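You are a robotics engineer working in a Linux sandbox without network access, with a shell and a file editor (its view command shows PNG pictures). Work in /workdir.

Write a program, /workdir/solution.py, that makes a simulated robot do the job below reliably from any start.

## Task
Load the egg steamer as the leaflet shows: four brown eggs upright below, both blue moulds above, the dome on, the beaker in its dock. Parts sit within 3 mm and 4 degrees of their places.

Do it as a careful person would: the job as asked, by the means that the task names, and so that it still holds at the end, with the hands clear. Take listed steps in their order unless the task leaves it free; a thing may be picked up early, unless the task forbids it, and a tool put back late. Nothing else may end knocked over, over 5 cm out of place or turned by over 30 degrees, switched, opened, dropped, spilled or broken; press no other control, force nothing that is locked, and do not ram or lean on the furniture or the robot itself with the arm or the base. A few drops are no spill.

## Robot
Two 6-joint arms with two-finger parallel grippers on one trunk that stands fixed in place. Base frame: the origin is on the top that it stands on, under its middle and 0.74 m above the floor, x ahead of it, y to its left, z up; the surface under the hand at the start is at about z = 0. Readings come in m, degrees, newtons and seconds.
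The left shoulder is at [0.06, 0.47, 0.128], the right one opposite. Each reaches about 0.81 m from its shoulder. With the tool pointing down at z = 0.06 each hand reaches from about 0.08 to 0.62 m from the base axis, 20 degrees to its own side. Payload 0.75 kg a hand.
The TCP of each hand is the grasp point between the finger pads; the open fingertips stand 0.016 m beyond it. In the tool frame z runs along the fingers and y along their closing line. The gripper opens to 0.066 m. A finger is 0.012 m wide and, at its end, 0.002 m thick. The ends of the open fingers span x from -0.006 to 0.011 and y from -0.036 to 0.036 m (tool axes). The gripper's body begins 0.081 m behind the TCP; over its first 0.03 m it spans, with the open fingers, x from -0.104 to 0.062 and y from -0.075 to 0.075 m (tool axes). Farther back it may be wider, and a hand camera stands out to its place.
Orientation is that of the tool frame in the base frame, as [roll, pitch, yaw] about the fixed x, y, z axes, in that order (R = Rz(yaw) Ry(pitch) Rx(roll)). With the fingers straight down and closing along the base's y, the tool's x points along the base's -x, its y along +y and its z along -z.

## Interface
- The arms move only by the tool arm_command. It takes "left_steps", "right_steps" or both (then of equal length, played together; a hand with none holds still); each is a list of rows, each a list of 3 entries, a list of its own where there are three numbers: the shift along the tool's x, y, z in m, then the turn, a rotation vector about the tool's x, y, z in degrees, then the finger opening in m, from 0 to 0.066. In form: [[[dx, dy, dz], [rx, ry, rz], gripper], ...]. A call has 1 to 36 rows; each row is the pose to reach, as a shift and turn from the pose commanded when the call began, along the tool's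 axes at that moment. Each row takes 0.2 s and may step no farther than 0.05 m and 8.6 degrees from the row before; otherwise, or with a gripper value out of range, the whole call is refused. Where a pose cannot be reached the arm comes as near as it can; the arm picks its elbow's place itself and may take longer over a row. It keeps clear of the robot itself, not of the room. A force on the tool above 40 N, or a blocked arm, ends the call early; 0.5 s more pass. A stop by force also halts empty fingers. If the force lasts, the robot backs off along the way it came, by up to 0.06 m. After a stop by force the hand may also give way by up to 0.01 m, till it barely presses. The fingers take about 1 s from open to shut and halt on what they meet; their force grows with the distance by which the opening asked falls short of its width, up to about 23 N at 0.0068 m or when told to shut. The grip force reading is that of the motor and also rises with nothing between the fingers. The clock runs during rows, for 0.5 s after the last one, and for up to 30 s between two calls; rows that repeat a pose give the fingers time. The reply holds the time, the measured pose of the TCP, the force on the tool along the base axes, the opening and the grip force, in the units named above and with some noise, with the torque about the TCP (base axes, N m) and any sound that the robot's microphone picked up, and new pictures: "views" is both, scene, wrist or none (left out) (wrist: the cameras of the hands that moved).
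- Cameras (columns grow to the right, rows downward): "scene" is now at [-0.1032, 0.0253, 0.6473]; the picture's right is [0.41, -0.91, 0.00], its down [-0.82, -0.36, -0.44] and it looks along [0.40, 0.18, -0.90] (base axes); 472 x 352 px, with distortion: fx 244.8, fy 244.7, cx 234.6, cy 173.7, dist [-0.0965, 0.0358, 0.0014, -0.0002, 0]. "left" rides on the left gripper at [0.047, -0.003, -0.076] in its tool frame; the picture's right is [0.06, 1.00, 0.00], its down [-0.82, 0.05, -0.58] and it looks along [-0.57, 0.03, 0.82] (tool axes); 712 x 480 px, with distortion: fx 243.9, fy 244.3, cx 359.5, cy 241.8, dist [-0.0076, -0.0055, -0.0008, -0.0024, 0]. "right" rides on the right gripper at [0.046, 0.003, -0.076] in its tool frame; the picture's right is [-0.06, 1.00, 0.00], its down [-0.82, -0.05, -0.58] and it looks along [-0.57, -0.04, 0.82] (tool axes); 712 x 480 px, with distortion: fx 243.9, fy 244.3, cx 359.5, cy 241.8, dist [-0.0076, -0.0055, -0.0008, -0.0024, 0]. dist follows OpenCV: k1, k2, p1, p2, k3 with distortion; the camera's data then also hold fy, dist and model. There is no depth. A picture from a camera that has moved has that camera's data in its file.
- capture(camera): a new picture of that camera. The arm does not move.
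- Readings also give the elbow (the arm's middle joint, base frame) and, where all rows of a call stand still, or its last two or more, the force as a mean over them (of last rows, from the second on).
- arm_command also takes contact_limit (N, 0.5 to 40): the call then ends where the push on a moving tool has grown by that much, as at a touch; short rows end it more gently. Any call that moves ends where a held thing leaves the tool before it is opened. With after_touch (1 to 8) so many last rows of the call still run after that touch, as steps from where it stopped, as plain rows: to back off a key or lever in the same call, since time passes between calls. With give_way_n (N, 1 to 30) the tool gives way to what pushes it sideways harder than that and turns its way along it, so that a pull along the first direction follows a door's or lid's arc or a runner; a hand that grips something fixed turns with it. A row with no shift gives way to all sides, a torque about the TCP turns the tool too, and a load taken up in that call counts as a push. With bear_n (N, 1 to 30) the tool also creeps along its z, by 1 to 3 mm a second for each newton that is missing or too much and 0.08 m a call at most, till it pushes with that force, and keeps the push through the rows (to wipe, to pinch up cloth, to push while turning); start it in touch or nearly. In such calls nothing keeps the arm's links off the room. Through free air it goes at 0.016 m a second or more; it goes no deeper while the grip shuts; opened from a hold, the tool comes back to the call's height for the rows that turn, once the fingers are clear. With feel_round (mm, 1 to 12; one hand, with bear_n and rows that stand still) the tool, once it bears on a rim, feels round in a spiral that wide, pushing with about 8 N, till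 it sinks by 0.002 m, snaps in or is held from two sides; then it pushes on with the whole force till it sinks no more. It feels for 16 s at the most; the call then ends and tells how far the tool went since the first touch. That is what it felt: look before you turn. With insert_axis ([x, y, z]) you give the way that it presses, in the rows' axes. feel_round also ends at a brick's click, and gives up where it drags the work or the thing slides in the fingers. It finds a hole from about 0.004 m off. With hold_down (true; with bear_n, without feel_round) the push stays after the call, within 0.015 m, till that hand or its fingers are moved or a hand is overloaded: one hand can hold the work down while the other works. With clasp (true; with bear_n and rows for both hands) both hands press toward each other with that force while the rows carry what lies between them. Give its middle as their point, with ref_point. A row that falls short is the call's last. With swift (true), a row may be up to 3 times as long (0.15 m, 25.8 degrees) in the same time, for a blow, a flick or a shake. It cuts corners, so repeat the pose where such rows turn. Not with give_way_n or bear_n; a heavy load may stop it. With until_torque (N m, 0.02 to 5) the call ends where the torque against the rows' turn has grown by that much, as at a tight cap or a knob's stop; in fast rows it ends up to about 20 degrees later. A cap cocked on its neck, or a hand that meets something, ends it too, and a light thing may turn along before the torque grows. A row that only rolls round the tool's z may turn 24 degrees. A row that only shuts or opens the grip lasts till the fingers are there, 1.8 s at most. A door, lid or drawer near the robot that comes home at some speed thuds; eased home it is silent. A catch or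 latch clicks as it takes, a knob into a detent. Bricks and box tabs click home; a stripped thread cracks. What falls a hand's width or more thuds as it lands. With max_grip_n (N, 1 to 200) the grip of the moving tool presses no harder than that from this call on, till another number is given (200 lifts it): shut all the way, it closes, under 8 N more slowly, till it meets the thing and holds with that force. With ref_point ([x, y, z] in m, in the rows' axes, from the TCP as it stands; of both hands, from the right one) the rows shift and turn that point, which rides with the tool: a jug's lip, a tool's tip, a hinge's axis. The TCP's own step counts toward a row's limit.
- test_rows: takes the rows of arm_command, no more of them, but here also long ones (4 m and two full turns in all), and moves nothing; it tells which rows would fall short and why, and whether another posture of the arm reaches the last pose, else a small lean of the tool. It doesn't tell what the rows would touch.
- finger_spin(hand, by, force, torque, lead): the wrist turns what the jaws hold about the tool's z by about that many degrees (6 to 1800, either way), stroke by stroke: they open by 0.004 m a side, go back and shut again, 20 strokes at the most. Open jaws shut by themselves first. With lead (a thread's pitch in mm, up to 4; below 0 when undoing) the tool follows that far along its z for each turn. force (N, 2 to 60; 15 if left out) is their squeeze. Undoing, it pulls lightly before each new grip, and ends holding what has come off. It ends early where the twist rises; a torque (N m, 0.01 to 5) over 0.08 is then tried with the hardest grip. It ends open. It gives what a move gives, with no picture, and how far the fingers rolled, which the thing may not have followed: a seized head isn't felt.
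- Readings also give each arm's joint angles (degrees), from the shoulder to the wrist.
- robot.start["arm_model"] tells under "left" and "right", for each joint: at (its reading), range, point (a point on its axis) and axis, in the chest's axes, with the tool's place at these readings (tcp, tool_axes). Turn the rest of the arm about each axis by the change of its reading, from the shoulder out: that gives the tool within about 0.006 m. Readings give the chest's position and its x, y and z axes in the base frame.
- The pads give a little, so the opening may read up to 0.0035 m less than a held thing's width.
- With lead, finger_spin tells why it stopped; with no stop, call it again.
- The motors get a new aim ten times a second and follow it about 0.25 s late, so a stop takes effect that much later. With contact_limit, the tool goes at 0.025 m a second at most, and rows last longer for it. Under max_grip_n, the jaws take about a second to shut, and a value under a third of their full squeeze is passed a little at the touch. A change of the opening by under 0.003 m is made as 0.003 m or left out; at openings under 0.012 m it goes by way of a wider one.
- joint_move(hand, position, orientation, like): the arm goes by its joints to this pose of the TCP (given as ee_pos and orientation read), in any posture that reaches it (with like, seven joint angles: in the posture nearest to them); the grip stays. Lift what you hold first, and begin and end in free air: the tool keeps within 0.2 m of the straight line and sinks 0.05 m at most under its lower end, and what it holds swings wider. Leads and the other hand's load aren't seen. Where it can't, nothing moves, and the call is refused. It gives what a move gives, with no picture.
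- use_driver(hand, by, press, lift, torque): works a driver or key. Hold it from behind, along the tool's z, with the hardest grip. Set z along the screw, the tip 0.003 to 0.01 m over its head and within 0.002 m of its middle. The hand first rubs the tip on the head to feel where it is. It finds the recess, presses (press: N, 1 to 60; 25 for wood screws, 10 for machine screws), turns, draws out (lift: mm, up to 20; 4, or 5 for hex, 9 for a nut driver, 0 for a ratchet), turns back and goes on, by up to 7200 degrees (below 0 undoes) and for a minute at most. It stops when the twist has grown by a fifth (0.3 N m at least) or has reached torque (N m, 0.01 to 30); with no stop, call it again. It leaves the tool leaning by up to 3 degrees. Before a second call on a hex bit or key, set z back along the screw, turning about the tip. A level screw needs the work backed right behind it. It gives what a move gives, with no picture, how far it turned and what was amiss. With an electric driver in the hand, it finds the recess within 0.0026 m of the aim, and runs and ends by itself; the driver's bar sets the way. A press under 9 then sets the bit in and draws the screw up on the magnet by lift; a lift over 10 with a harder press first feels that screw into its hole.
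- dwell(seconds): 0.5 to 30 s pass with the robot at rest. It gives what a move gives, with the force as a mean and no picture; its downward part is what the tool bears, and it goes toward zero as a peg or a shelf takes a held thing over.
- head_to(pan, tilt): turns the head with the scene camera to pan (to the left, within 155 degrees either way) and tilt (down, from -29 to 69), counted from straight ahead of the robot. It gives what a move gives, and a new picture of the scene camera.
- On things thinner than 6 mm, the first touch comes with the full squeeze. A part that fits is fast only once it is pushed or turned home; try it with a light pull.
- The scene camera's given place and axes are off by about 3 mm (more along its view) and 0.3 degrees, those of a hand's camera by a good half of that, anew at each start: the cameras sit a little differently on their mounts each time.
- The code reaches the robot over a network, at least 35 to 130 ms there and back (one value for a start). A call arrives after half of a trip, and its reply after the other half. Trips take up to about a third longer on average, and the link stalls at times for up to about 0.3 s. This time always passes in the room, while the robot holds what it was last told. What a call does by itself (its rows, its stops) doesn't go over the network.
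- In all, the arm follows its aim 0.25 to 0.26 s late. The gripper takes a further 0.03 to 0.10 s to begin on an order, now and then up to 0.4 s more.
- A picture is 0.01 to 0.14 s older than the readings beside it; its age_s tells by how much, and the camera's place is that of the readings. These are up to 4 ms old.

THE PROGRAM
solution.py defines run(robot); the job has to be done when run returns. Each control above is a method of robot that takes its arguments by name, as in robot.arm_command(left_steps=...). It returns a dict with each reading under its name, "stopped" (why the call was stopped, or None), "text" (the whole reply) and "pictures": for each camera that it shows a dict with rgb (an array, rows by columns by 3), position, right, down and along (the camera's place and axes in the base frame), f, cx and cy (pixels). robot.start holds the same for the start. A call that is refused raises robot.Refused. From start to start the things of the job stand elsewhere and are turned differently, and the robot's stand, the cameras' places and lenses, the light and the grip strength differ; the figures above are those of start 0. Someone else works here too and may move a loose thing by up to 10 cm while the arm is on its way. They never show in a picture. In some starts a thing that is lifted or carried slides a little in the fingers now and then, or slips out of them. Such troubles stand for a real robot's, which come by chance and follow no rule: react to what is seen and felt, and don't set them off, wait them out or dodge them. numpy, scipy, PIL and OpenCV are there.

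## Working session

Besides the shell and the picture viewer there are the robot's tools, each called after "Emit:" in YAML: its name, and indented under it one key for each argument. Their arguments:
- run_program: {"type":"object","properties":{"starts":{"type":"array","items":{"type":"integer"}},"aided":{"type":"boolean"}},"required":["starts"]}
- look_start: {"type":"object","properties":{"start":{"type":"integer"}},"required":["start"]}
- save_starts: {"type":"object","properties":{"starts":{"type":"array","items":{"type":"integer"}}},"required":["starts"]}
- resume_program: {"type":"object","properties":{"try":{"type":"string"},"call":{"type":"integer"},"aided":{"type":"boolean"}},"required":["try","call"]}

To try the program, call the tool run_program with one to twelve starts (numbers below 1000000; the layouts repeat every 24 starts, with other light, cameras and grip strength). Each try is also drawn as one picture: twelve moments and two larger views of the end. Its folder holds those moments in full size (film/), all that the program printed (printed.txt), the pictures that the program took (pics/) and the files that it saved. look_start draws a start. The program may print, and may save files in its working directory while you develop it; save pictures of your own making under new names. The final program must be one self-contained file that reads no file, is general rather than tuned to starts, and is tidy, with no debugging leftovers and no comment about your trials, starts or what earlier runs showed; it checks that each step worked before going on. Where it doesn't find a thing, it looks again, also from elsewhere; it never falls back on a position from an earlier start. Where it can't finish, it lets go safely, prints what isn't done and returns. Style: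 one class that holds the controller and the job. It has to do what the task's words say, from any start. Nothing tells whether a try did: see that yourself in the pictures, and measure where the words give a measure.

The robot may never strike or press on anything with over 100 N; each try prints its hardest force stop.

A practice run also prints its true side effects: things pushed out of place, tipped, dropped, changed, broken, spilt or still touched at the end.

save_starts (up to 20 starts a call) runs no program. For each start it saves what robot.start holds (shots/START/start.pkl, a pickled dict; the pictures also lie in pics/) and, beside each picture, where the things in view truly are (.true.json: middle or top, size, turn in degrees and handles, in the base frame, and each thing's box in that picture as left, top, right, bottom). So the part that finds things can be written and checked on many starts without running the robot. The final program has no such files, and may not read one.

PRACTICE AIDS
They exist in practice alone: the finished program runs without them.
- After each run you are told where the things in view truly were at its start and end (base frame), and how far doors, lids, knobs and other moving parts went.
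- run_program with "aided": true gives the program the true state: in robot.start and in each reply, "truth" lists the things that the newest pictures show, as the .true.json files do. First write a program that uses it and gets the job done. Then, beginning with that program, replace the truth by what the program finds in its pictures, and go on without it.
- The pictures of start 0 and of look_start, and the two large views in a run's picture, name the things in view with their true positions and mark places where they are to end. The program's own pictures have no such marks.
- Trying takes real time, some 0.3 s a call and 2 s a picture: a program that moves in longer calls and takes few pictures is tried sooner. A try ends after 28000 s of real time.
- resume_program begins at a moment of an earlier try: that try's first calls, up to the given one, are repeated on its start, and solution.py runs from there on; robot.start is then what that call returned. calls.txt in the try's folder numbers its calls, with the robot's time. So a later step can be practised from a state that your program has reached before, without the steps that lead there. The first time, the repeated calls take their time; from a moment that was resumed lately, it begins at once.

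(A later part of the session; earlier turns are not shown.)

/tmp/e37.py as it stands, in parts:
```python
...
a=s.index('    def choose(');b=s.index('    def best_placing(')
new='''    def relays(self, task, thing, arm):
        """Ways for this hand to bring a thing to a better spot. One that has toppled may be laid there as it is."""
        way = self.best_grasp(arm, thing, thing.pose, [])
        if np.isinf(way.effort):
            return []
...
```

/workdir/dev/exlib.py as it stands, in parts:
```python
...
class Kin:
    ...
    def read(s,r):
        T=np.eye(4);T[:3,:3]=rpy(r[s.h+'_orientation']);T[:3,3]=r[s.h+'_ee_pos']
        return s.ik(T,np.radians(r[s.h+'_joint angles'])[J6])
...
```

```bash
cd /workdir; cp -r dev/src dev/src_039; cat dev/src/p1_geometry.py dev/src/p2_shapes.py
```

```text
"""Load the egg steamer in the leaflet's order: pan, rack, eggs, tier, moulds, dome, beaker.

Things are found by their colours and measured by fitting their outlines to the pictures. One Kalman
filter takes all these fits and keeps the places of the things together with the errors of the arms'
readings and of the cameras' mounts. Grasps and paths are chosen for reach and clearance. Every
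part is looked at before it is taken, while it is held and after it is put in.

Lengths are in metres and angles in radians, except in the tables of shapes (millimetres).
A pose is a 4 x 4 matrix; a twist is a shift followed by a rotation vector.
"""
import itertools
from types import SimpleNamespace as Record

import cv2
import numpy as np
from scipy.spatial.transform import Rotation

MM = 0.001
DEG = np.pi / 180
X, Y, Z = range(3)


# ---------------------------------------------------------------------------- geometry

def about(axis, angle):
    """Rotation matrices about a coordinate axis."""
    angle = np.asarray(angle, float)
    i, j = (axis + 1) % 3, (axis + 2) % 3
    rotation = np.zeros(angle.shape + (3, 3))
    rotation[..., axis, axis] = 1
    rotation[..., i, i] = rotation[..., j, j] = np.cos(angle)
    rotation[..., j, i] = np.sin(angle)
    rotation[..., i, j] = -np.sin(angle)
    return rotation


def frame(position=(0, 0, 0), rotation=np.eye(3)):
    position = np.asarray(position, float)
    pose = np.zeros(np.broadcast_shapes(position.shape[:-1], rotation.shape[:-2]) + (4, 4))
    pose[..., :3, :3] = rotation
    pose[..., :3, 3] = position
    pose[..., 3, 3] = 1
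    return pose


def spin(angle):
    return frame(rotation=about(Z, angle))


def raised(pose, height):
    return frame((0, 0, height)) @ pose


def upward(pose, height):
    """Poses on the way straight up."""
    return frame(np.linspace(0, 1, 2 + int(height / 0.012))[:, None] * (0, 0, height)) @ pose


def arc(start, goal, turn, bulges):
    """Poses from one to another that turn by so much about the upright and bulge sideways, early and late."""
    rest = twist_of(inverse(spin(turn) @ start) @ goal) * [0, 0, 0, 1, 1, 1]
    line = (goal - start)[:3, 3]
    count = max((length(line) + np.abs(bulges).sum()) / 0.015, abs(turn) / (6 * DEG), length(rest) / (6 * DEG))
    shares = np.linspace(0, 1, 2 + int(count))[:, None]
    aside = 4 * shares * (1 - shares) * ((1 - shares) * bulges[0] + shares * bulges[1])
    poses = spin(turn * shares[:, 0]) @ start @ pose_of(shares * rest)
    poses[:, :3, 3] = start[:3, 3] + shares * line + aside * unit(np.cross((0, 0, 1), line))
    return poses


def inverse(pose):
    back = np.swapaxes(pose[..., :3, :3], -1, -2)
    return frame(-(back @ pose[..., :3, 3:])[..., 0], back)


def moved(pose, points):
    """Points (n x 3) taken through one pose or through each of many."""
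    return points @ np.swapaxes(pose[..., :3, :3], -1, -2) + pose[..., None, :3, 3]


def pose_of(twist):
    twist = np.asarray(twist, float)
    return frame(twist[..., :3], Rotation.from_rotvec(twist[..., 3:]).as_matrix())


def twist_of(pose):
    return np.concatenate([pose[..., :3, 3], Rotation.from_matrix(pose[..., :3, :3]).as_rotvec()], -1)


def heading(pose):
    return np.arctan2(pose[..., Y, X], pose[..., X, X])


def lean(pose):
    return np.arccos(np.clip(pose[..., Z, Z], -1, 1))


def wrapped(angle, period=2 * np.pi):
    return (angle + period / 2) % period - period / 2


def length(vectors):
    return np.sqrt(np.einsum("...i,...i->...", vectors, vectors))


def unit(vectors):
    return vectors / (length(vectors)[..., None] + 1e-12)


def grid(*axes):
    return np.stack(np.meshgrid(*axes, indexing="ij"), -1).reshape(-1, len(axes)).astype(float)


def adjoint(pose):
    """Takes twists from a pose's own frame to the frame that the pose is given in."""
    rotation = pose[:3, :3]
    return np.block([[rotation, np.cross(pose[:3, 3], rotation.T).T], [np.zeros((3, 3)), rotation]])


def seen_from(pose, covariance):
    """The covariance of a twist, taken into the frame of this pose."""
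    change = adjoint(inverse(pose))
    return change @ covariance @ change.T


def spread(shift, turn, rise=None, tilt=None):
    """Covariance of a twist from standard deviations in millimetres and degrees."""
    rise = shift if rise is None else rise
    tilt = turn if tilt is None else tilt
    return np.diag(np.r_[shift * MM, shift * MM, rise * MM, tilt * DEG, tilt * DEG, turn * DEG] ** 2)


# ---------------------------------------------------------------------------- arm kinematics

JOINTS = [0, 1, 3, 4, 5, 6]
LINK_MASSES = (0.8, 1.1, 1.1)
REACH = 0.588


def links_of(model, chest):
    """Link sizes and joint ranges from the robot's own description of an arm."""
    points = np.array(model["point"])[JOINTS] + chest
    waist = np.arctan2(-model["axis"][1][X], model["axis"][1][Y])
    upper = (about(Z, waist) @ about(Y, model["at"][1] * DEG)).T @ (points[2] - points[1])
    return Record(shoulder=points[1], upper=upper * [1, 0, 1], fore=length(points[4] - points[2]),
                  hand=length(np.array(model["tcp"]) + chest - points[4]),
                  limits=np.array(model["range"])[JOINTS] * DEG)


def chain(links, joints):
    """The tool's pose, the upper arm's crook, the elbow, the wrist and the joints' axes at these joint angles."""
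    rotations = [np.eye(3)]
    axes = (Z, Y, Y, Z, Y, Z)
    for index, axis in enumerate(axes):
        rotations.append(rotations[-1] @ about(axis, joints[..., index]))
    elbow = links.shoulder + rotations[2] @ links.upper
    wrist = elbow + links.fore * rotations[3][..., Z]
    return Record(tool=frame(wrist + links.hand * rotations[6][..., Z], rotations[6]), elbow=elbow, wrist=wrist,
                  crook=links.shoulder + links.upper[Z] * rotations[2][..., Z],
                  axes=[rotation[..., axis] for rotation, axis in zip(rotations[1:], axes)])


def joints_for(links, tool):
    """Joint angles, elbow up, that give these tool poses."""
    wrist = tool[..., :3, 3] - links.hand * tool[..., :3, Z] - links.shoulder
    upper, span = length(links.upper), length(wrist)
    bend = np.arccos(np.clip((span ** 2 - upper ** 2 - links.fore ** 2) / (2 * upper * links.fore), -1, 1))
    slope = (np.arctan2(length(wrist[..., :2]), wrist[..., Z])
             - np.arctan2(links.fore * np.sin(bend), upper + links.fore * np.cos(bend)))
    crook = np.arctan2(links.upper[X], links.upper[Z])
    waist = np.arctan2(wrist[..., Y], wrist[..., X])
    rest = np.swapaxes(about(Z, waist) @ about(Y, slope + bend), -1, -2) @ tool[..., :3, :3]
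    return np.stack([waist, slope - crook, bend + crook, np.arctan2(rest[..., Y, Z], rest[..., X, Z]), lean(rest),
                     np.arctan2(rest[..., Z, Y], -rest[..., Z, X])], -1)


def within_reach(links, path, left_limit):
    """The path, drawn in where the wrist wouldn't reach, and pushed out where the crook would lean beyond the limit."""
    wrist = path[:, :3, 3] - links.hand * path[:, :3, Z] - links.shoulder
    level, outward = length(wrist[:, :2]), unit(wrist * [1, 1, 0])
    leaning = (left_limit - links.shoulder[Y]) / links.upper[Z] / np.maximum(-outward[:, Y], 0.01)
    elbow = about(Y, -np.arcsin(np.minimum(leaning, 0.9))) @ links.upper
    nearest = elbow[:, X] + np.sqrt(np.maximum(links.fore ** 2 - (wrist - elbow)[:, Z] ** 2, 0))
    farthest = np.sqrt(np.maximum(REACH ** 2 - wrist[:, Z] ** 2, 0))
    return frame(outward * (np.clip(level, nearest, farthest) - level)[:, None]) @ path


def within_limits(links, path):
    """Whether the joints can follow a path without a jump and keep off the ends of their ranges."""
    joints = joints_for(links, path)
    margins = np.minimum(joints - links.limits[:, 0], links.limits[:, 1] - joints)
    return (margins > np.minimum(margins[0], 6 * DEG) - DEG).all() and abs(np.diff(joints, axis=0)).max() < 35 * DEG


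def pointing(yaw, pitch=0.0):
    """A hand pointing down; yaw turns its front from the base's x, pitch swings its fingers to the front."""
    return frame(rotation=about(Z, yaw) @ about(Y, np.pi - np.asarray(pitch)))


def weight_torques(links, joints, load=0.0):
    """Torque (N m) that the arm's weight and a load (kg) at the TCP put on each joint."""
    arm = chain(links, joints)
    tcp = arm.tool[..., :3, 3]
    weights = [(1, LINK_MASSES[0], links.shoulder + 0.66 * (arm.elbow - links.shoulder)),
               (2, LINK_MASSES[1], (arm.elbow + arm.wrist) / 2),
               (5, LINK_MASSES[2], arm.wrist + 0.4 * (tcp - arm.wrist)), (5, load, tcp)]
    pivots = [links.shoulder, links.shoulder, arm.elbow, arm.wrist, arm.wrist, arm.wrist]
    torques = []
    for index, (axis, pivot) in enumerate(zip(arm.axes, pivots)):
        moment = sum(9.81 * mass * (centre - pivot) for last, mass, centre in weights if last >= index)
        torques.append(axis[..., Y] * moment[..., X] - axis[..., X] * moment[..., Y])
    return np.stack(torques, -1)


# ---------------------------------------------------------------------------- shapes

# How the colour changes when an edge is crossed from the inside to the outside.
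DARK, LIGHT, WARM, BLUE, ANY = (1, 1, 1), (-1, -1, -1), (-1, 0, 1), (1, 0, -1), (0, 0, 0)
# Which part of a rim makes an edge: the range of the cosine between its outward way and the camera.
ALL_ROUND, FAR_SIDE, NEAR_SIDE = (-1, 1), (-1, -0.03), (0.12, 1)
SOLID = 1000

# Colours against the table's, as logarithms of red/green, blue/green and green: mean and deviation.
COLOURS = {
    "table": ((0.0, 0.0, -0.1), (0.03, 0.035, 0.2)),
    "cream": ((0.13, -0.2, -0.1), (0.04, 0.07, 0.3)),
    "paper": ((0.115, -0.1, 0.0), (0.03, 0.03, 0.25)),
    "steel": ((0.13, -0.08, -0.7), (0.035, 0.035, 0.6)),
    "grey": ((0.02, -0.025, -0.82), (0.03, 0.03, 0.24)),
    "teal": ((-0.045, -0.015, -0.62), (0.03, 0.03, 0.18)),
    "black": ((0.06, -0.03, -1.6), (0.1, 0.1, 0.35)),
    "shell": ((0.45, -0.52, -0.3), (0.09, 0.09, 0.35)),
    "brown": ((0.47, -0.54, -0.38), (0.08, 0.08, 0.3)),
    "wood": ((0.31, -0.44, -0.19), (0.05, 0.06, 0.25)),
    "yolk or blue": (((0.15, -0.57, 0.15), (-0.5, 0.39, -0.85)), ((0.09, 0.18, 0.16), (0.1, 0.06, 0.4))),
    "amber": ((0.45, -1.05, -0.6), (0.18, 0.42, 0.5)),
}
# What a colour has to be told from, if not just the table.
RIVALS = {"table": [], "brown": ["table", "wood"]}


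def outline(half_x, half_y, corner, z, at=(0, 0), step=5.0):
    """Points round a level rounded rectangle, and the outward way at each."""
    points, outward = [], []
    corners = np.array([(1, 1), (-1, 1), (-1, -1), (1, -1), (1, 1)]) * (half_x - corner, half_y - corner)
    for side, (first, second) in enumerate(zip(corners, corners[1:])):
        count = max(6, round(corner * np.pi / 2 / step))
        straight = round(length(second - first) / step)
        angles = (side + np.r_[(np.arange(count) + 0.5) / count, np.ones(straight)]) * np.pi / 2
        share = np.r_[np.zeros(count), (np.arange(straight) + 0.5) / max(straight, 1)]
        outward.append(np.c_[np.cos(angles), np.sin(angles), 0 * angles])
        points.append(np.c_[first + share[:, None] * (second - first) + at, 0 * angles + z] + corner * outward[-1])
    return np.vstack(points) * MM, np.vstack(outward)


def disc(radius):
    return radius, radius, radius


def rim(size, z, tint, facing=ALL_ROUND, at=(0, 0)):
    """Rows of point, outward way, tint and facing range for an edge that lies level in the part."""
    points, outward = outline(*size, z, at)
    return np.c_[points, outward, np.tile(tint + facing, (len(points), 1))]


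def body(levels, tint):
    """A convex body through these (size, z) levels, of which the silhouette is seen."""
    return np.vstack([outline(*size, z, step=1.5)[0] for size, z in levels]), tint


def solid(size, bottom, top, wall=SOLID, at=(0, 0)):
    """An upright rounded block, or a tube if it has a wall."""
    return np.array([*at, *size, bottom, top, wall]) * MM


def patch(colour, points, weight=1.0):
    """Points that show a colour or, with a weight below zero, don't."""
    return colour, np.array(points, float) * MM, weight


def ring(size, z, at=(0, 0)):
    return outline(*size, z, at, step=20)[0] / MM


def edges(rims=(), bodies=()):
    return Record(rims=np.vstack([np.zeros((0, 11)), *rims]), bodies=bodies)


def shape(near, far=None, solids=(), glass=(), patches=(), period=0.0, mass=0.05, nod=0.0, lying=()):
    """Near and far are the edges that show from close by, and from high above and afar.

    Solids hide what lies behind them and glass doesn't. A period of 0 marks a round thing.
    Nod is how far (degrees) a picture may deceive about its lean toward the camera.
    For a thing that may topple, lying lists its tilts and the heights of its middle then.
    """
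    blocks = np.array([*solids, *glass])
    middle = frame((0, 0, blocks[:, 6].max() / 2))
    toppled = [frame((0, 0, height * MM), about(Z, turn * DEG) @ about(Y, tilt * DEG)) @ inverse(middle)
               for tilt, height in lying for turn in range(0, 360, 45)]
    return Record(near=near, far=far or near, solids=blocks[:len(solids)], blocks=blocks, middle=middle, toppled=toppled,
                  patches=patches, period=period * DEG, mass=mass, nod=nod * DEG, height=blocks[:, 6].max(),
                  radius=(length(blocks[:, :2]) + length(blocks[:, 2:4] - blocks[:, 4:5]) + blocks[:, 4]).max(),
                  skin=np.vstack([outline(*block[2:5] / MM, z / MM, block[:2] / MM, step=15)[0]
                                  for block in blocks for z in block[5:7]]))


BASE_OUTSIDE, RECESS, WELL = (79, 73, 33), (72.85, 66.85, 27), (64.7, 58.7, 18.7)
TRAY, TIER_INSIDE = (71, 65, 25.2), (68.05, 62.05, 22.3)
PAN, PAN_INSIDE, DOME = (62.5, 56.5, 16.7), (59.9, 53.9, 14.1), (67, 61, 21)
DOCK = (103.6, 0)
RACK_HOLES = list(itertools.product((-34, 34), (-30, 30)))
HOLDER_HOLES = list(itertools.product((-34, 34), (-34, 34)))
TIER_RINGS = [(-36, 0), (36, 0)]
EGG_LEVELS = [(disc(21.65 * np.sqrt(1 - up ** 2) * (1 + 0.07 * up + 0.025 * up ** 2)), 28 + 28 * up)
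              for up in np.sin(np.linspace(-1.52, 1.52, 40))]
BEAKER_LEVELS = [(disc(15), 0), (disc(18.1), 60)]
DOME_KNOB = [(disc(14), 51.7), (disc(14), 63.5), (disc(11), 67)]
HOLDER = (61, 61, 14)
LEAFLET_SLOPE = 0.506


def leaflet_points(across, heights):
    return np.array([(LEAFLET_SLOPE * z, y, z) for y, z in grid(across, heights)])


SHAPES = {
    "base": shape(
        edges([rim(BASE_OUTSIDE, 60.6, ANY, FAR_SIDE), rim(BASE_OUTSIDE, 60.6, LIGHT, NEAR_SIDE), rim(RECESS, 60.6, DARK),
               rim(RECESS, 51, LIGHT, FAR_SIDE), rim(WELL, 50.4, DARK, (-1, 0)), rim(WELL, 50.4, ANY, (0, 1)),
               rim(WELL, 28.1, LIGHT, (-1, -0.15)), rim(disc(45.2), 28.3, ANY),
               rim(disc(20.85), 27.7, ANY, at=DOCK), rim(disc(16.95), 27.7, DARK, at=DOCK)]),
        edges([rim(BASE_OUTSIDE, 60.6, LIGHT, NEAR_SIDE), rim(disc(45.2), 28.3, BLUE), rim(disc(15), 27.7, DARK, at=DOCK),
               rim(disc(20.9), 0, WARM, NEAR_SIDE, DOCK)], [body([(BASE_OUTSIDE, 0), (BASE_OUTSIDE, 60.6)], ANY)]),
        solids=[solid(BASE_OUTSIDE, 50.4, 60.6, 6), solid(BASE_OUTSIDE, 28, 50.4, 14.3), solid(BASE_OUTSIDE, 0, 28),
                solid(disc(21), 0, 27.7, 4, DOCK)],
        patches=[patch("cream", ring((76, 70, 30), 61)), patch("cream", ring((62, 56, 18), 51)),
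                 patch("paper", ring(disc(25), 29.3), 0.4), patch("cream", ring(disc(15), 22, DOCK), 1.5),
                 patch("cream", ring((150, 100, 50), 15, (10, 0)), -0.5)],
        period=360),
    "pan": shape(
        edges([rim(PAN, 19, ANY), rim(PAN_INSIDE, 18.85, ANY), rim(PAN_INSIDE, 4.1, ANY, (-1, -0.2))]),
        edges([], [body([(PAN, 0), (PAN, 19)], ANY)]),
        solids=[solid(PAN, 3, 19, 2.7), solid(PAN, 0, 3)],
        patches=[patch("steel", ring((52, 46, 10), 12)), patch("steel", ring(disc(25), 12), 0.5),
                 patch("steel", ring((76, 70, 25), 10), -1)],
        period=180, mass=0.1),
    "rack": shape(
        edges([rim(TRAY, 3.8, ANY, (-1, 0)), rim(TRAY, 0.2, ANY, (0, 1))]
              + [rim(disc(19), z, tint, side, at) for at in RACK_HOLES
                 for z, tint, side in ((3.8, ANY, (0, 1)), (4.1, DARK, (-1, -0.25)), (0.4, ANY, (-1, 0)))]),
        edges([rim(TRAY, 2, ANY)] + [rim(disc(18.3), 2, ANY, at=at) for at in RACK_HOLES]),
        solids=[solid(TRAY, -0.3, 0), solid(disc(6), 4, 36), solid(disc(8), 36, 50)],
        glass=[solid(TRAY, 0, 4)],
        patches=[patch("grey", ring((64, 58, 20), 3)), patch("grey", ring((30, 3, 3), 3), 0.4),
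                 patch("grey", np.vstack([ring(disc(7), 2, at)[::4] for at in RACK_HOLES]), -1),
                 patch("grey", ring((82, 76, 32), 0), -0.5)],
        period=180),
    "tier": shape(
        edges([rim(TRAY, 63, DARK, FAR_SIDE), rim(TIER_INSIDE, 63, DARK, (-1, -0.15)), rim(TIER_INSIDE, 56.5, LIGHT, (-1, -0.3))]
              + [rim(disc(20.05), 60.85, DARK, (-1, -0.15), at) for at in TIER_RINGS]
              + [rim(disc(22.45), 60.85, LIGHT, (0.15, 1), at) for at in TIER_RINGS]
              + [rim(disc(22.45), 56.4, DARK, (0.4, 1), at) for at in TIER_RINGS]
              + [rim((25.25, 1.85, 1.85), 55.8, DARK, (-1, -0.1), (0, y)) for y in (-48, -40, -32, 32, 40, 48)]),
        edges([rim(disc(20), 58, ANY, at=at) for at in TIER_RINGS], [body([(TRAY, 0), (TRAY, 63)], DARK)]),
        solids=[solid(TRAY, 53, 55.8), solid(TRAY, 55.8, 63, 2.9), solid(disc(6.5), 55.8, 89)],
        glass=[solid(TRAY, 0, 53, 3)],
        patches=[patch("grey", ring((62, 56, 18), 62)), patch("grey", ring((34, 26, 10), 60)),
                 patch("grey", ring((84, 78, 34), 62), -0.7)],
        period=180, mass=0.12),
    "dome": shape(
        edges([rim((64, 58, 18), 0, ANY, (-1, -0.2))], [body([(DOME, 0), (DOME, 43)], ANY), body(DOME_KNOB, DARK)]),
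        edges([], [body([(DOME, 0), (DOME, 42)], ANY), body(DOME_KNOB, DARK)]),
        solids=[solid(disc(7), 45, 51), solid(disc(14), 51, 67)],
        glass=[solid(DOME, 0, 45)],
        patches=[patch("teal", ring((56, 50, 15), 25)), patch("black", ring(disc(6), 60), 0.7),
                 patch("teal", ring((88, 82, 32), 25), -0.5)],
        period=180, mass=0.09),
    "egg": shape(
        edges([], [body(EGG_LEVELS, WARM)]),
        solids=[solid(disc(14.5), 0, 8), solid(disc(19), 8, 16), solid(disc(21.7), 16, 46), solid(disc(17), 46, 56)],
        patches=[patch("shell", np.vstack([ring(disc(13), 28)[::2], ring(disc(5), 38)[::6], ring(disc(5), 18)[::6]])),
                 patch("brown", ring(disc(32), 28), -0.6)],
        mass=0.06, nod=4, lying=[(102, 22), (45, 21)]),
    "mould": shape(
        edges([rim(disc(21.8), 30, WARM, (0, 1)), rim(disc(21.7), 28.5, WARM, (-1, 0))],
              [body([(disc(18.3), 0), (disc(24.05), 30)], BLUE)]),
        edges([rim(disc(21), 29, WARM), rim(disc(18), 0, DARK, (0.25, 1))]),
        solids=[solid(disc(17), 0, 12), solid(disc(24), 24, 27), solid(disc(24), 27, 30, 2)],
        glass=[solid(disc(22), 10, 24)],
        patches=[patch("yolk or blue", ring(disc(13), 28)), patch("yolk or blue", ring(disc(34), 20), -0.6)],
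        mass=0.04, lying=[(79, 20.8)]),
    "beaker": shape(
        edges([rim(disc(15), 60, DARK), rim(disc(18.1), 60, LIGHT, (0.2, 1)), rim(disc(12.5), 4, BLUE)], [body(BEAKER_LEVELS, WARM)]),
        edges([rim(disc(13), 60, DARK)], [body(BEAKER_LEVELS, WARM)]),
        solids=[solid(disc(16), 0, 30, 3), solid(disc(18), 30, 60, 3)],
        patches=[patch("amber", np.vstack([ring(disc(9), z)[::3] for z in (15, 35, 55)])),
                 patch("amber", ring(disc(36), 35), -0.5)],
        mass=0.02, lying=[(87, 16.6)]),
    "holder": shape(
        edges([rim(HOLDER, 19, WARM, FAR_SIDE), rim(HOLDER, 0, WARM, NEAR_SIDE)]
              + [rim(disc(19), 19, DARK, FAR_SIDE, at) for at in HOLDER_HOLES]),
        solids=[solid(HOLDER, 0, 19)],
        patches=[patch("wood", ring((56, 56, 14), 19)), patch("wood", ring((72, 72, 20), 12), -1),
                 patch("wood", np.vstack([grid([0], range(-50, 51, 10), [19]), grid(range(-50, 51, 10), [0], [19])]))],
        period=90),
    "leaflet": shape(
        edges([], [(leaflet_points((-210, 210), (0, 265)) * MM, ANY)]),
        glass=[solid((150, 210, 1), 0, z + 24, at=(150 + LEAFLET_SLOPE * z, 0)) for z in range(0, 265, 24)],
        patches=[patch("paper", leaflet_points(range(-200, 201, 40), range(10, 260, 40))),
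                 patch("paper", leaflet_points((-228, 228), range(10, 260, 20)), -0.5),
                 patch("paper", grid([-15], range(-200, 201, 20), [0]), -0.5)],
        period=360),
}
MAST = np.array([solid(disc(53), 0, 40), solid(disc(42), 40, 85), solid(disc(32), 85, 200, at=(-10, 0)),
                 solid(disc(34), 200, 400, at=(-35, 0)), solid(disc(38), 400, 600, at=(-80, 0)),
                 solid(disc(90), 580, 800, at=(-130, 0))])
TURRET = np.array([solid(disc(104), 0, 25), solid(disc(68), 25, 165), solid((70, 50, 10), 0, 65, at=(-140, 0))])


def block_distances(blocks, points):
    """Signed level distance of points (... x blocks x 3) from the outline of each block."""
    x, y = (abs(points[..., axis] - blocks[:, axis]) - (blocks[:, 2 + axis] - blocks[:, 4]) for axis in (X, Y))
    return np.sqrt(np.maximum(x, 0) ** 2 + np.maximum(y, 0) ** 2) + np.minimum(np.maximum(x, y), 0) - blocks[:, 4]


def distance_from(blocks, points):
    """Signed distance of points from the nearest of the blocks."""
    points = points[..., None, :]
    level = block_distances(blocks, points)
    level = np.maximum(level, -level - blocks[:, 7])
    upright = np.maximum(blocks[:, 5] - points[..., Z], points[..., Z] - blocks[:, 6])
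    outside = np.sqrt(np.maximum(level, 0) ** 2 + np.maximum(upright, 0) ** 2)
    return (outside + np.minimum(np.maximum(level, upright), 0)).min(-1)


def hidden_by(blocks, points, eye, margin):
    """Whether the blocks, grown by the margin, stand between each of the points and the eye."""
    points = points[:, None]
    sight = eye - points
    climb = np.where(abs(sight[..., Z]) < 1e-6, 1e-6, sight[..., Z])
    ends = np.stack([blocks[:, 5] - points[..., Z], blocks[:, 6] - points[..., Z]]) / climb
    first, last = np.maximum(ends.min(0), 1.5 * MM / length(sight)), np.minimum(ends.max(0), 1)
    nearest = ((blocks[:, :2] - points[..., :2]) * sight[..., :2]).sum(-1) / (length(sight[..., :2]) ** 2 + 1e-12)
    shares = np.stack([first, (first + last) / 2, last, np.clip(nearest, first, last)])
    level = block_distances(blocks, points + shares[..., None] * sight)
    return ((first < last) & (level.min(0) < margin) & (level.max(0) > -blocks[:, 7] - margin)).any(-1)


def hand_bodies(gap):
    """Corner points, in the tool's frame, of the two fingers and of the other bodies of a hand."""
    sections = [(16, -6, 6, 2), (-30, -21, 18, 23), (-46, -29, 28, 26), (-70, -29, 24, 32)]
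    finger = np.vstack([grid((back, front), (0, thick), [z]) for z, back, front, thick in sections]) * MM
    finger[:, Y] += gap / 2
    boxes = [grid((-30, 30), (-75, 75), (-111, -81)), grid((20, 62), (-22, 22), (-115, -72)),
             grid((-104, -20), (-32, 32), (-150, -85)), grid((-36, 36), (-36, 36), (-235, -111))]
    return [finger, finger * [1, -1, 1]] + [box * MM for box in boxes]


def hand_points(gap):
    """Points on the hand's surface, and how much room each should have beyond that of the fingers."""
    left, right, *boxes = hand_bodies(gap)
    corners = np.reshape([left, right], (2, -1, 4, 3))
    rings = np.concatenate([corners, (corners + corners[:, :, [1, 3, 0, 2]]) / 2], 2)
    fingers = np.vstack([(rings[:, level] + share * (rings[:, level + 1] - rings[:, level])).reshape(-1, 3)
                         for level, count in enumerate((7, 2, 3)) for share in np.arange(count) / count])
    rest = np.vstack([grid(*(np.linspace(low, high, 2 + int((high - low) / 0.036)) for low, high in zip(box[0], box[-1])))
                      for box in boxes])
    return np.vstack([fingers, rest]), np.r_[np.zeros(len(fingers)), np.full(len(rest), 6 * MM)]
```

```bash
cd /workdir; cat dev/src/p3_vision.py; awk '{l=length($0)} l>120{a++} l>130{b++} l>140{c++} END{print a,b,c}' dev/sol.py
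```

```text
# ---------------------------------------------------------------------------- vision

EDGE_WAYS = 8
NUDGE = 1e-5
NUDGES = pose_of(np.vstack([np.zeros(6), NUDGE * np.eye(6)]))


def camera_as_read(picture):
    axes = np.array([picture["right"], picture["down"], picture["along"]]).T
    return frame(picture["position"], Rotation.from_matrix(axes).as_matrix())


def view_of(picture):
    """A picture's lens and pixels. The maps made from it are added when they are first needed."""
    smooth = cv2.GaussianBlur(picture["rgb"].astype(np.float32), (0, 0), 0.6)
    grain = float(np.median(length(smooth[::4, 1::4] - smooth[::4, :-1:4][:, :smooth[:, 1::4].shape[1]])))
    return Record(focal=np.array([picture["f"], picture["fy"]]), centre=np.array([picture["cx"], picture["cy"]]),
                  distortion=picture["dist"], smooth=smooth, faintest=max(1.6, 1.5 * grain),
                  masked=np.zeros(smooth.shape[:2], np.uint8), edge_map=None, colour_maps=None)


def project(view, points):
    """Pixels of points given in the camera's frame."""
    flat = points[..., :2] / np.maximum(points[..., 2:], 0.004)
    k1, k2, p1, p2, k3 = view.distortion
    bent = flat * np.minimum(1, 1.8 / (length(flat)[..., None] + 1e-9))
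    x, y = bent[..., X], bent[..., Y]
    r2 = x * x + y * y
    gain = 1 + r2 * (k1 + r2 * (k2 + r2 * k3))
    skew = np.stack([2 * p1 * x * y + p2 * (r2 + 2 * x * x), p1 * (r2 + 2 * y * y) + 2 * p2 * x * y], -1)
    return (flat * gain[..., None] + skew) * view.focal + view.centre


def cells(view, pixels):
    rows, columns = view.masked.shape
    return (np.clip(pixels[..., 1] + 0.5, 0, rows - 1).astype(int),
            np.clip(pixels[..., 0] + 0.5, 0, columns - 1).astype(int))


def in_sight(view, pixels):
    inside = ((pixels > 3) & (pixels < np.array(view.masked.shape[::-1]) - 4)).all(-1)
    return inside & (view.masked[cells(view, pixels)] == 0)


def mask_bodies(view, bodies, border):
    """Leave out of the view what these convex bodies (points in the camera's frame) cover."""
    for points in bodies:
        if (points[:, Z] > 0.01).any():
            hull = cv2.convexHull(np.clip(project(view, points), -5000, 5000).astype(np.int32))
            cv2.fillConvexPoly(view.masked, hull, 1)
            cv2.polylines(view.masked, [hull], True, 1, 2 * border)


def silhouette(points, eye):
    """Evenly spaced points round a convex body as the eye sees it, and the way the outline runs at each."""
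    sight = unit(points.mean(0) - eye)
    across = unit(np.cross(sight, (0.6, 0.8, 0.01)))
    rays = points - eye
    flat = rays @ np.c_[across, np.cross(across, sight)] / np.maximum(rays @ sight, 0.004)[:, None]
    hull = cv2.convexHull(flat.astype(np.float32), returnPoints=False)[:, 0]
    corners, flat = points[np.r_[hull, hull[0]]], flat[np.r_[hull, hull[0]]]
    run = np.r_[0, np.cumsum(length(np.diff(flat, axis=0)))] * length(points.mean(0) - eye)
    marks = np.linspace(0, run[-1], max(40, int(run[-1] / (4 * MM))), endpoint=False)
    behind, here, ahead = (np.stack([np.interp((marks + step) % run[-1], run, axis) for axis in corners.T], -1)
                           for step in (-1.5 * MM, 0, 1.5 * MM))
    return here, unit(ahead - behind)


def unblocked(points, eye, blockers):
    """Blockers are (pose of this thing in their frame, their solids)."""
    free = np.ones(len(points), bool)
    for into, solids in blockers:
        free &= ~hidden_by(solids, moved(into, points), moved(into, eye[None])[0], 0.8 * MM)
    return free


def visible_edges(view, model, pose, blockers):
    """Points on the edges that show of a thing at this pose in the camera's frame, their ways and tints."""
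    eye = inverse(pose)[:3, 3]
    drawing = model.far if length(eye) / view.focal[0] > 1.7 * MM and unit(eye)[Z] > 0.5 else model.near
    rims = drawing.rims
    facing = (unit(eye - rims[:, :3]) * rims[:, 3:6]).sum(1)
    rims = rims[(facing >= rims[:, 9]) & (facing <= rims[:, 10]) & (eye[Z] > rims[:, Z])]
    rims = rims[~hidden_by(model.solids, rims[:, :3], eye, -0.5 * MM)]
    rows = [np.c_[rims[:, :3], np.cross((0, 0, 1), rims[:, 3:6]), rims[:, 6:9]]]
    for points, tint in drawing.bodies:
        points, ways = silhouette(points, eye)
        rows.append(np.c_[points, ways, np.tile(tint, (len(points), 1))])
    rows = np.vstack(rows)
    rows = rows[in_sight(view, project(view, moved(pose, rows[:, :3])))]
    rows = rows[unblocked(rows[:, :3], eye, blockers)]
    return rows[:, :3], rows[:, 3:6], rows[:, 6:]


def edge_normals(view, pose, points, ways):
    """Pixels of edge points, their outward normals, and how a twist of the thing moves them along these."""
    pixels = project(view, moved(pose @ NUDGES, points))
    along = unit(project(view, moved(pose, points + NUDGE * ways)) - pixels[0])
    normals = np.c_[-along[:, 1], along[:, 0]]
    return pixels[0], normals, ((pixels[1:] - pixels[0]) * normals).sum(-1).T / NUDGE


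def edge_offsets(view, pixels, normals, tints, reach):
    """How far along each normal a fitting edge lies, in pixels, and whether there is one."""
    steps = np.arange(-reach - 1, reach + 1.01, 0.5)
    line = pixels[:, None] + steps[:, None] * normals[:, None]
    along = np.c_[-normals[:, 1], normals[:, 0]][:, None]
    lanes = [cv2.remap(view.smooth, (line + side * along).astype(np.float32), None, cv2.INTER_CUBIC,
                       borderMode=cv2.BORDER_REPLICATE) for side in (-1.5, 0, 1.5)]
    mean = sum(lanes) / 3
    change = mean[:, 2:] - mean[:, :-2]
    strength = length(change)
    slant = length(lanes[2] - lanes[0])[:, 1:-1] / 3
    fitting = ((change * tints[:, None]).sum(-1) >= -0.1 * strength) & (strength > view.faintest) & (slant < 0.45 * strength)
    before, here, after = strength[:, :-2], strength[:, 1:-1], strength[:, 2:]
    score = ((here >= after) & (here > before) & fitting[:, 1:-1]) * np.sqrt(here) * np.exp(-(steps[2:-2] / reach) ** 2)
    best = np.arange(len(pixels)), score.argmax(1)
    peak = 0.25 * (before[best] - after[best]) / np.minimum(before[best] + after[best] - 2 * here[best], -1e-6)
    return steps[2:-2][best[1]] + np.clip(peak, -0.5, 0.5), score[best] > 0


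def fit_edges(view, model, pose, guess, doubt, blockers, reaches=(3, 2, 1.5, 1.5)):
    """Draw a thing's pose in the camera's frame onto the picture's edges, held near the guess by its doubt.

    The picture's evidence comes back as: slopes @ (twist from the fitted pose) = pulls, with unit noise.
    """
    stiffness = np.linalg.inv(doubt)
    for reach in reaches:
        points, ways, tints = visible_edges(view, model, pose, blockers)
        if len(points) < 12:
            return None
        pixels, normals, slopes = edge_normals(view, pose, points, ways)
        offsets, found = edge_offsets(view, pixels, normals, tints, reach)
        astray = twist_of(inverse(guess) @ pose)
        trust = found * min(1, 30 / len(points)) / 0.25 ** 2
        step = np.zeros(6)
        for tolerance in np.array([0.8, 0.5, 0.3, 0.25]) * reach:
            weights = trust / (1 + ((offsets - slopes @ step) / tolerance) ** 2)
            step = np.linalg.solve(slopes.T * weights @ slopes + stiffness,
                                   slopes.T * weights @ offsets - stiffness @ astray)
        pose = pose @ pose_of(step)
    misses = offsets - slopes @ step
    evidence = np.linalg.qr(np.sqrt(weights)[:, None] * np.c_[slopes, misses], mode="r")[:6]
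    astray += step
    return Record(pose=pose, slopes=evidence[:, :6], pulls=evidence[:, 6], count=len(points),
                  match=float(np.mean(found * np.exp(-(misses / 0.7) ** 2))), strain=astray @ stiffness @ astray)


def fit_bias(view, model, pose):
    """Blur and small faults of a shape bias a fit by a share of a pixel, which matters most for its depth."""
    sight = inverse(pose @ model.middle)[:3, 3]
    blur = np.hypot(0.3 * length(sight) / view.focal[0], 0.2 * MM)
    bias = spread(blur / MM, np.hypot(blur / model.radius / DEG, 0.1))
    bias[:3, :3] += np.outer(sight, sight) * (1.6 * blur / model.radius) ** 2
    bias[3:5, 3:5] *= 3
    across = unit(np.cross(sight, (0, 0, 1)))
    bias[3:, 3:] += np.outer(across, across) * model.nod ** 2
    return seen_from(inverse(model.middle), bias)


def edge_map(view):
    """For each of a few ways that an edge can run, every pixel's distance from the nearest such edge."""
    if view.edge_map is None:
        soft = cv2.GaussianBlur(view.smooth, (0, 0), 0.8)
        slopes = np.stack([cv2.Sobel(soft, -1, 1, 0), cv2.Sobel(soft, -1, 0, 1)])
        strongest = (slopes ** 2).sum(0).argmax(-1)
        dx, dy = np.take_along_axis(slopes, strongest[None, ..., None], -1)[..., 0]
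        edges = cv2.Canny((4 * dx).astype(np.int16), (4 * dy).astype(np.int16), 18 * view.faintest, 32 * view.faintest,
                          L2gradient=True) > 0
        rows, columns = np.nonzero(edges & (view.masked == 0))
        ways = np.arctan2(dy[rows, columns], dx[rows, columns])
        view.edge_map = np.empty((EDGE_WAYS, *edges.shape), np.float32)
        for index in range(EDGE_WAYS):
            alike = abs(wrapped(ways - index * np.pi / EDGE_WAYS, np.pi)) < 20 * DEG
            blank = np.ones(edges.shape, np.uint8)
            blank[rows[alike], columns[alike]] = 0
            view.edge_map[index] = cv2.distanceTransform(blank, cv2.DIST_L2, 3)
    return view.edge_map


def likely_poses(view, model, guess, doubt, blockers, count=4):
    """A few poses within the doubt about the guess at which the thing's edges lie near the picture's."""
    points, ways, _ = visible_edges(view, model, guess, blockers)
    if len(points) < 12:
        return []
    random = np.random.default_rng(0)
    chosen = random.permutation(len(points))[:110]
    points = points[chosen]
    normals = edge_normals(view, guess, points, ways[chosen])[1]
    layers = np.round(np.arctan2(normals[:, 1], normals[:, 0]) / np.pi * EDGE_WAYS).astype(int) % EDGE_WAYS
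    root = np.linalg.cholesky(doubt).T

    def rate(draws, tolerance):
        pixels = project(view, moved(guess @ pose_of(draws @ root), points))
        near = 1 / (1 + (edge_map(view)[(layers, *cells(view, pixels))] / tolerance) ** 2)
        return np.where(in_sight(view, pixels), near, 0.3).mean(-1) - 0.003 * (draws ** 2).sum(-1), pixels

    def distinct_best(scores, pixels, number, apart):
        best = []
        while len(best) < number and scores.max() > -1:
            best.append(scores.argmax())
            scores = np.where(length(pixels[:, ::10] - pixels[best[-1], ::10]).mean(-1) < apart, -1, scores)
        return best

    draws = 1.2 * random.standard_normal((2000, 6))
    scores, pixels = rate(draws, 3.0)
    sway = max(length(pixels - pixels.mean(0)).mean(), 2.0)
    draws = draws[distinct_best(scores, pixels, 10, 3.0)]
    for size, tolerance in zip(np.geomspace(0.5, min(0.2, 1.5 / sway), 5), (3.0, 2.5, 2.0, 1.5, 1.2)):
        trials = draws[:, None] + size * np.vstack([np.zeros(6), random.standard_normal((49, 6))])
        scores = rate(trials.reshape(-1, 6), tolerance)[0].reshape(len(draws), -1)
        draws = trials[np.arange(len(draws)), scores.argmax(1)]
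    return list(guess @ pose_of(draws[distinct_best(*rate(draws, 1.2), count, 1.5)] @ root))


def best_fit(view, model, guess, doubt, blockers, wide, hints=()):
    """The best fit from the guess itself, from the hints and, in a wide search, from other likely poses."""
    starts = [guess, *hints] + (likely_poses(view, model, guess, doubt, blockers) if wide else [])
    fits = [fit_edges(view, model, start, guess, doubt, blockers) for start in starts]
    fits = [fit for fit in fits if fit]
    most = max((fit.count for fit in fits), default=0)
    return max(fits, key=lambda fit: fit.match * (fit.count / most) ** 0.3 - 0.003 * fit.strain, default=None)


def colour_maps(view, camera):
    """How well each pixel goes with each named colour. The table's own colour is the measure."""
    if view.colour_maps is None:
        logs = np.log(view.smooth + 8)
        tones = np.stack([logs[..., 0] - logs[..., 1], logs[..., 2] - logs[..., 1], logs[..., 1]], -1)
        pixels = project(view, moved(inverse(camera), grid(np.arange(0.03, 0.52, 0.01), np.arange(-0.3, 0.7, 0.01), [0])))
        table = tones[cells(view, pixels[in_sight(view, pixels)])]
        if len(table) < 20:
            table = tones[::8, ::8].reshape(-1, 3)
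        table = table[table[:, 1] - table[:, 0] >= np.median(table[:, 1] - table[:, 0])]
        tones -= np.median(table[table[:, 2] >= np.percentile(table[:, 2], 30)], 0)
        likeness = {name: 1 / (1 + (((tones[..., None, :] - np.float32(mean)) / np.float32(width)) ** 2).sum(-1).min(-1) / 8) ** 3
                    for name, (mean, width) in COLOURS.items()}
        view.colour_maps = {name: 1.2 * like / (like + sum(likeness[rival] for rival in RIVALS.get(name, ["table"])) + 0.2)
                            for name, like in likeness.items()}
    return view.colour_maps


def colour_scores(view, camera, model, poses):
    """How well the colours go with the thing at each of these poses in the base frame; 1 at best."""
    maps = colour_maps(view, camera)
    total = 0
    for colour, points, weight in model.patches:
        pixels = project(view, moved(inverse(camera) @ poses, points))
        total = total + weight * np.where(in_sight(view, pixels), maps[colour][cells(view, pixels)], 0.2).mean(-1)
    return total / sum(weight for _, _, weight in model.patches if weight > 0)


def colour_candidates(view, camera, model, spots, count):
    """Upright poses at a few of these spots (n x 3) where the colours suggest the thing, each in all quarter turns."""
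    colour, points, _ = model.patches[0]
    pixels = project(view, moved(inverse(camera) @ frame(spots), points[::2]))
    promise = (colour_maps(view, camera)[colour][cells(view, pixels)] * in_sight(view, pixels)).mean(-1)
    spots = spots[promise > 0.5 * promise.max()]
    turns = np.arange(0, model.period, 12 * DEG) if model.period else [0.0]
    quarters = np.arange(0, model.period - DEG, np.pi / 2) if model.period else [0.0]
    candidates = []
    if len(spots):
        scores = np.stack([colour_scores(view, camera, model, frame(spots, about(Z, turn))) for turn in turns], -1)
        while len(candidates) < count * len(quarters) and scores.max() > 0.1:
            spot, turn = np.unravel_index(scores.argmax(), scores.shape)
            candidates += [frame(spots[spot], about(Z, turns[turn] + quarter)) for quarter in quarters]
            scores[length(spots - spots[spot]) < max(0.025, 0.4 * model.radius)] = 0
    return candidates


55 10 3
```

```bash
cd /workdir; for f in dev/src/p*.py; do awk -v f=$(basename $f | cut -c1-2) 'length($0)>120{print f":"NR":"length($0)": "$0}' $f; done; python - <<'E'
import ast,re,collections
s=open('/workdir/dev/sol.py').read()
t=ast.parse(s)
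words=collections.Counter(re.findall(r'[A-Za-z_][A-Za-z_0-9]*',s))
names=set()
for n in ast.walk(t):
    if isinstance(n,(ast.FunctionDef,ast.ClassDef)): names.add(n.name); 
    if isinstance(n,ast.Name) and isinstance(n.ctx,ast.Store): names.add(n.id)
    if isinstance(n,ast.Attribute) and isinstance(n.ctx,ast.Store): names.add(n.attr)
    if isinstance(n,ast.keyword) and n.arg: names.add(n.arg)
print([n for n in names if words[n]==1])
for f in ast.walk(t):
    if isinstance(f,ast.FunctionDef):
        loads={n.id for n in ast.walk(f) if isinstance(n,ast.Name) and isinstance(n.ctx,ast.Load)}
        stores={n.id for n in ast.walk(f) if isinstance(n,ast.Name) and isinstance(n.ctx,ast.Store)}|{a.arg for a in f.args.args}
        u=stores-loads-{'_'}
        if u: print(f.name,u)
E
```

```text
p2:86:121:     return Record(near=near, far=far or near, solids=blocks[:len(solids)], blocks=blocks, middle=middle, toppled=toppled,
p2:114:122:         edges([rim(BASE_OUTSIDE, 60.6, ANY, FAR_SIDE), rim(BASE_OUTSIDE, 60.6, LIGHT, NEAR_SIDE), rim(RECESS, 60.6, DARK),
p2:118:122:         edges([rim(BASE_OUTSIDE, 60.6, LIGHT, NEAR_SIDE), rim(disc(45.2), 28.3, BLUE), rim(disc(15), 27.7, DARK, at=DOCK),
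p2:145:129:         edges([rim(TRAY, 63, DARK, FAR_SIDE), rim(TIER_INSIDE, 63, DARK, (-1, -0.15)), rim(TIER_INSIDE, 56.5, LIGHT, (-1, -0.3))]
p2:179:134:         edges([rim(disc(15), 60, DARK), rim(disc(18.1), 60, LIGHT, (0.2, 1)), rim(disc(12.5), 4, BLUE)], [body(BEAKER_LEVELS, WARM)]),
p2:252:122:     rest = np.vstack([grid(*(np.linspace(low, high, 2 + int((high - low) / 0.036)) for low, high in zip(box[0], box[-1])))
p3:114:125:     fitting = ((change * tints[:, None]).sum(-1) >= -0.1 * strength) & (strength > view.faintest) & (slant < 0.45 * strength)
p3:230:122:         pixels = project(view, moved(inverse(camera), grid(np.arange(0.03, 0.52, 0.01), np.arange(-0.3, 0.7, 0.01), [0])))
p3:236:130:         likeness = {name: 1 / (1 + (((tones[..., None, :] - np.float32(mean)) / np.float32(width)) ** 2).sum(-1).min(-1) / 8) ** 3
p3:238:123:         view.colour_maps = {name: 1.2 * like / (like + sum(likeness[rival] for rival in RIVALS.get(name, ["table"])) + 0.2)
p4:11:122: LAG = np.array([[0, 0.1, 0.1, 0.3, 0.3, 0.3], [0.16, 0.28, 0.18, 0.17, 0.19, 0.13], [0, 0.04, 0.04, 0.04, 0.04, 0]]) * DEG
p4:72:124:     return Record(pose=raised(spot, (lying @ thing.model.middle - thing.model.middle)[Z, 3]), slant=lean(lying), effort=0.0)
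p4:84:121:     return Record(point=np.array([0, 0, height * MM]), depth=depth * MM, width=width * MM, force=force, press=press * MM,
p4:85:144:                   opening=opening, narrow=narrow, release=(width + slack / 3) * MM, pitches=np.array(pitches) * DEG, sway=sway, tipping=tipping,
p4:142:132:                       held=None, calibrated=False, opening=WIDE_OPEN, squeeze=FULL_GRIP, lag=LAG, lag_doubt=np.diag(LAG_DOUBT ** 2),
p4:184:127:         return self.tool_pose(view.arm, view.joints, errors) @ view.arm.mount @ pose_of(errors[..., view.arm.slot][..., MOUNT])
p4:195:122:         self.things.append(Record(kind=kind, model=SHAPES[kind], slot=slot, pose=frame((9, 9, 0)), holder=None, seat=None,
p4:253:125:         return found + [(inverse(other.pose) @ thing.pose, other.model.blocks) for other in self.riders(thing) if other.lost]
p4:352:122:         """Look with a hand's camera and measure the subjects and the large things near by. Tells how each subject did."""
p4:356:128:             if (thing.kind in LANDMARKS and not (thing.lost or thing.fresh) and length(self.place_of(thing)[:3, 3] - eye) < 0.35
p4:392:122:         """Fit a thing upright on this foot and, unless that matches well enough, lying there. Gives matches and poses."""
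p4:401:121:                 yield fit.match if pose is foot else 0.9 * fit.match - 0.008 * max(fit.strain - 12, 0), camera @ fit.pose
p4:425:129:         roughs, near = colour_candidates(view, camera, looks, spots, 3), spots[length((spots - thing.pose[:3, 3])[:, :2]) < 0.12]
p4:429:123:             for match, pose in self.stances(view, thing, self.footing(thing, rough[:3, 3]) @ spin(heading(rough)), enough):
p4:448:124:             turned = thing.model.period and abs(wrapped(heading(pose) - heading(thing.pose), thing.model.period)) > 30 * DEG
p4:489:129:                 spots = [(x, share * arm.links.shoulder[Y]) for x, share in ((0.3, 0.6), (0.17, 0.35), (0.15, 1.1), (0.42, 0.9))]
p4:511:136:         pixels = project(view, moved(inverse(camera) @ frame(spots), np.vstack([ring(disc(r / MM), 0) for r in (room / 2, room)]) * MM))
p4:541:127:         points, extra = np.concatenate([moved(poses, points), forearm, crook], 1), np.r_[extra, np.full(9, 0.04), 0.025, 0.025]
p4:559:121:         """How awkward it is to work at each of these tool poses and to come down to it; infinite if it can't be done."""
p4:564:133:             room = np.minimum(self.clearance(arm, flat[able], gap, apart), self.clearance(arm, raised(flat[able], rise), gap, apart))
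p4:569:122:                              + 0.15 * joints[:, 5] ** 2 + 0.5 * joints[:, 3] ** 2 + 1.25 * (np.pi - lean(flat[able])) ** 2
p4:588:129:         options = itertools.product((0, 0.02, 0.04, 0.07, 0.11, 0.16), (0, 0.04, -0.04, 0.09, -0.09, 0.16, -0.16), (True, False))
p4:613:126:                 up, down = (upward(end, top - end[Z, 3]) for end, top in ((start, across[0, Z, 3]), (goal, across[-1, Z, 3])))
p4:624:123:             legs = [np.linspace(*leg, 2 + int(length(leg[1] - leg[0]) / (3 * DEG))) for leg in ((first, via), (via, last))]
p4:696:125:             twists = itertools.takewhile(lambda twist: length(twist[3:]) < 170 * DEG, twist_of(inverse(arm.aim) @ aims[:36]))
p4:698:122:             reply = self.note(self.robot.arm_command(**{arm.name + "_steps": rows}, views="none", max_grip_n=arm.squeeze))
p4:736:125:         self.follow(arm, start @ pose_of(np.linspace(0, 1, 2 + int(length(twist[:3]) / 0.01))[1:, None] * twist), pace, free)
p5:44:132:             total = self.effort(arm, picks, opening, [thing]) + np.where(abs(picks[..., Z, Y]) < 0.33, rank * NARROW_EFFORT, np.inf)
p5:47:145:                 placing = np.min([self.effort(arm, goal.pose @ turns @ self.grasps(thing.kind, (pitches - np.sign(pitches) * goal.slant)[useful])
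p5:48:128:                                               @ spin(roll), hold.opening if goal.slant else hold.release, [thing]) + goal.effort
p5:54:136:         return Record(effort=total[best] + (not arm.calibrated), grasp=grasps[best], opening=opening, arm=arm, thing=thing, goals=goals)
p5:74:123:         return [way] + [self.best_grasp(arm, thing, thing.pose, [spot]) for spot in self.relay_spots(task, thing, arm)[:3]]
p5:77:124:         """Which part to take next, with which hand and how: straight to its seat, or to a spot from which that can be done.
p5:113:122:             blockers = [(inverse(pose @ other.pose if other is arm.held else other.pose) @ thing.pose, other.model.blocks)
p5:159:127:             mark = min(marks, key=lambda thing: length(thing.pose[:3, 3] - arm.links.shoulder) - 0.15 * (thing.kind == "base"))
p5:163:130:                 spot = mark.pose[:3, 3] - unit(offset * [1, 1, 0]) * max(length(offset) - 0.45, 0) + (0, 0, max(top, 0.06) + 0.01)
p5:164:122:                 self.inspect(arm, mark, frame(spot) @ pointing(np.arctan2(offset[Y], offset[X]) + yaw * DEG, pitch * DEG))
p5:214:136:         self.doubt[thing.slot, thing.slot] += in_grip(thing, thing.pose, np.r_[0.3, 0.1, 0.3, np.full(3, 0.4 * GRIPS[thing.kind].sway)])
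p5:226:130:         self.assume(thing, pose, about_middle(thing, pose, spread(2, 2, 1.5, 4) + spread(3, 15, 3, 20) * min(lean(pose), 1) ** 2))
p5:252:121:         twists = [np.r_[shift * way + (0, 0, height), tilt * np.cross((0, 0, 1), way)] for shift, height, tilt in stages]
p5:321:121:         """Stand the held thing on the table at the first of the spots that will do, or else lay it there on its side."""
p5:345:123:         A picture hardly shows an egg's lean, so one that didn't stand is first stood on the table, where it rights itself.
p5:350:121:         relays = [goal.pose for goal in self.relay_spots(task, thing, arm)] if unsure or np.isinf(placing.effort) else []
p5:351:141:         if thing.doubtful or np.isinf(placing.effort) or any(self.best_placing(arm, goal_at(spot)).effort < RELAY_EFFORT for spot in relays):
p5:375:123:                 arm = min(self.arms, key=lambda arm: length(near[:3, 3] - arm.links.shoulder) + 0.1 * (not arm.calibrated))
['endpoint', 'max_grip_n', '__init__', 'mode', 'views', 'returnPoints', 'keepdims', 'L2gradient', 'indexing', 'borderMode']
load {'self'}
slack_of {'self'}
reachable {'self'}
grasps {'self'}
holds {'self'}
limits_of {'self'}
```

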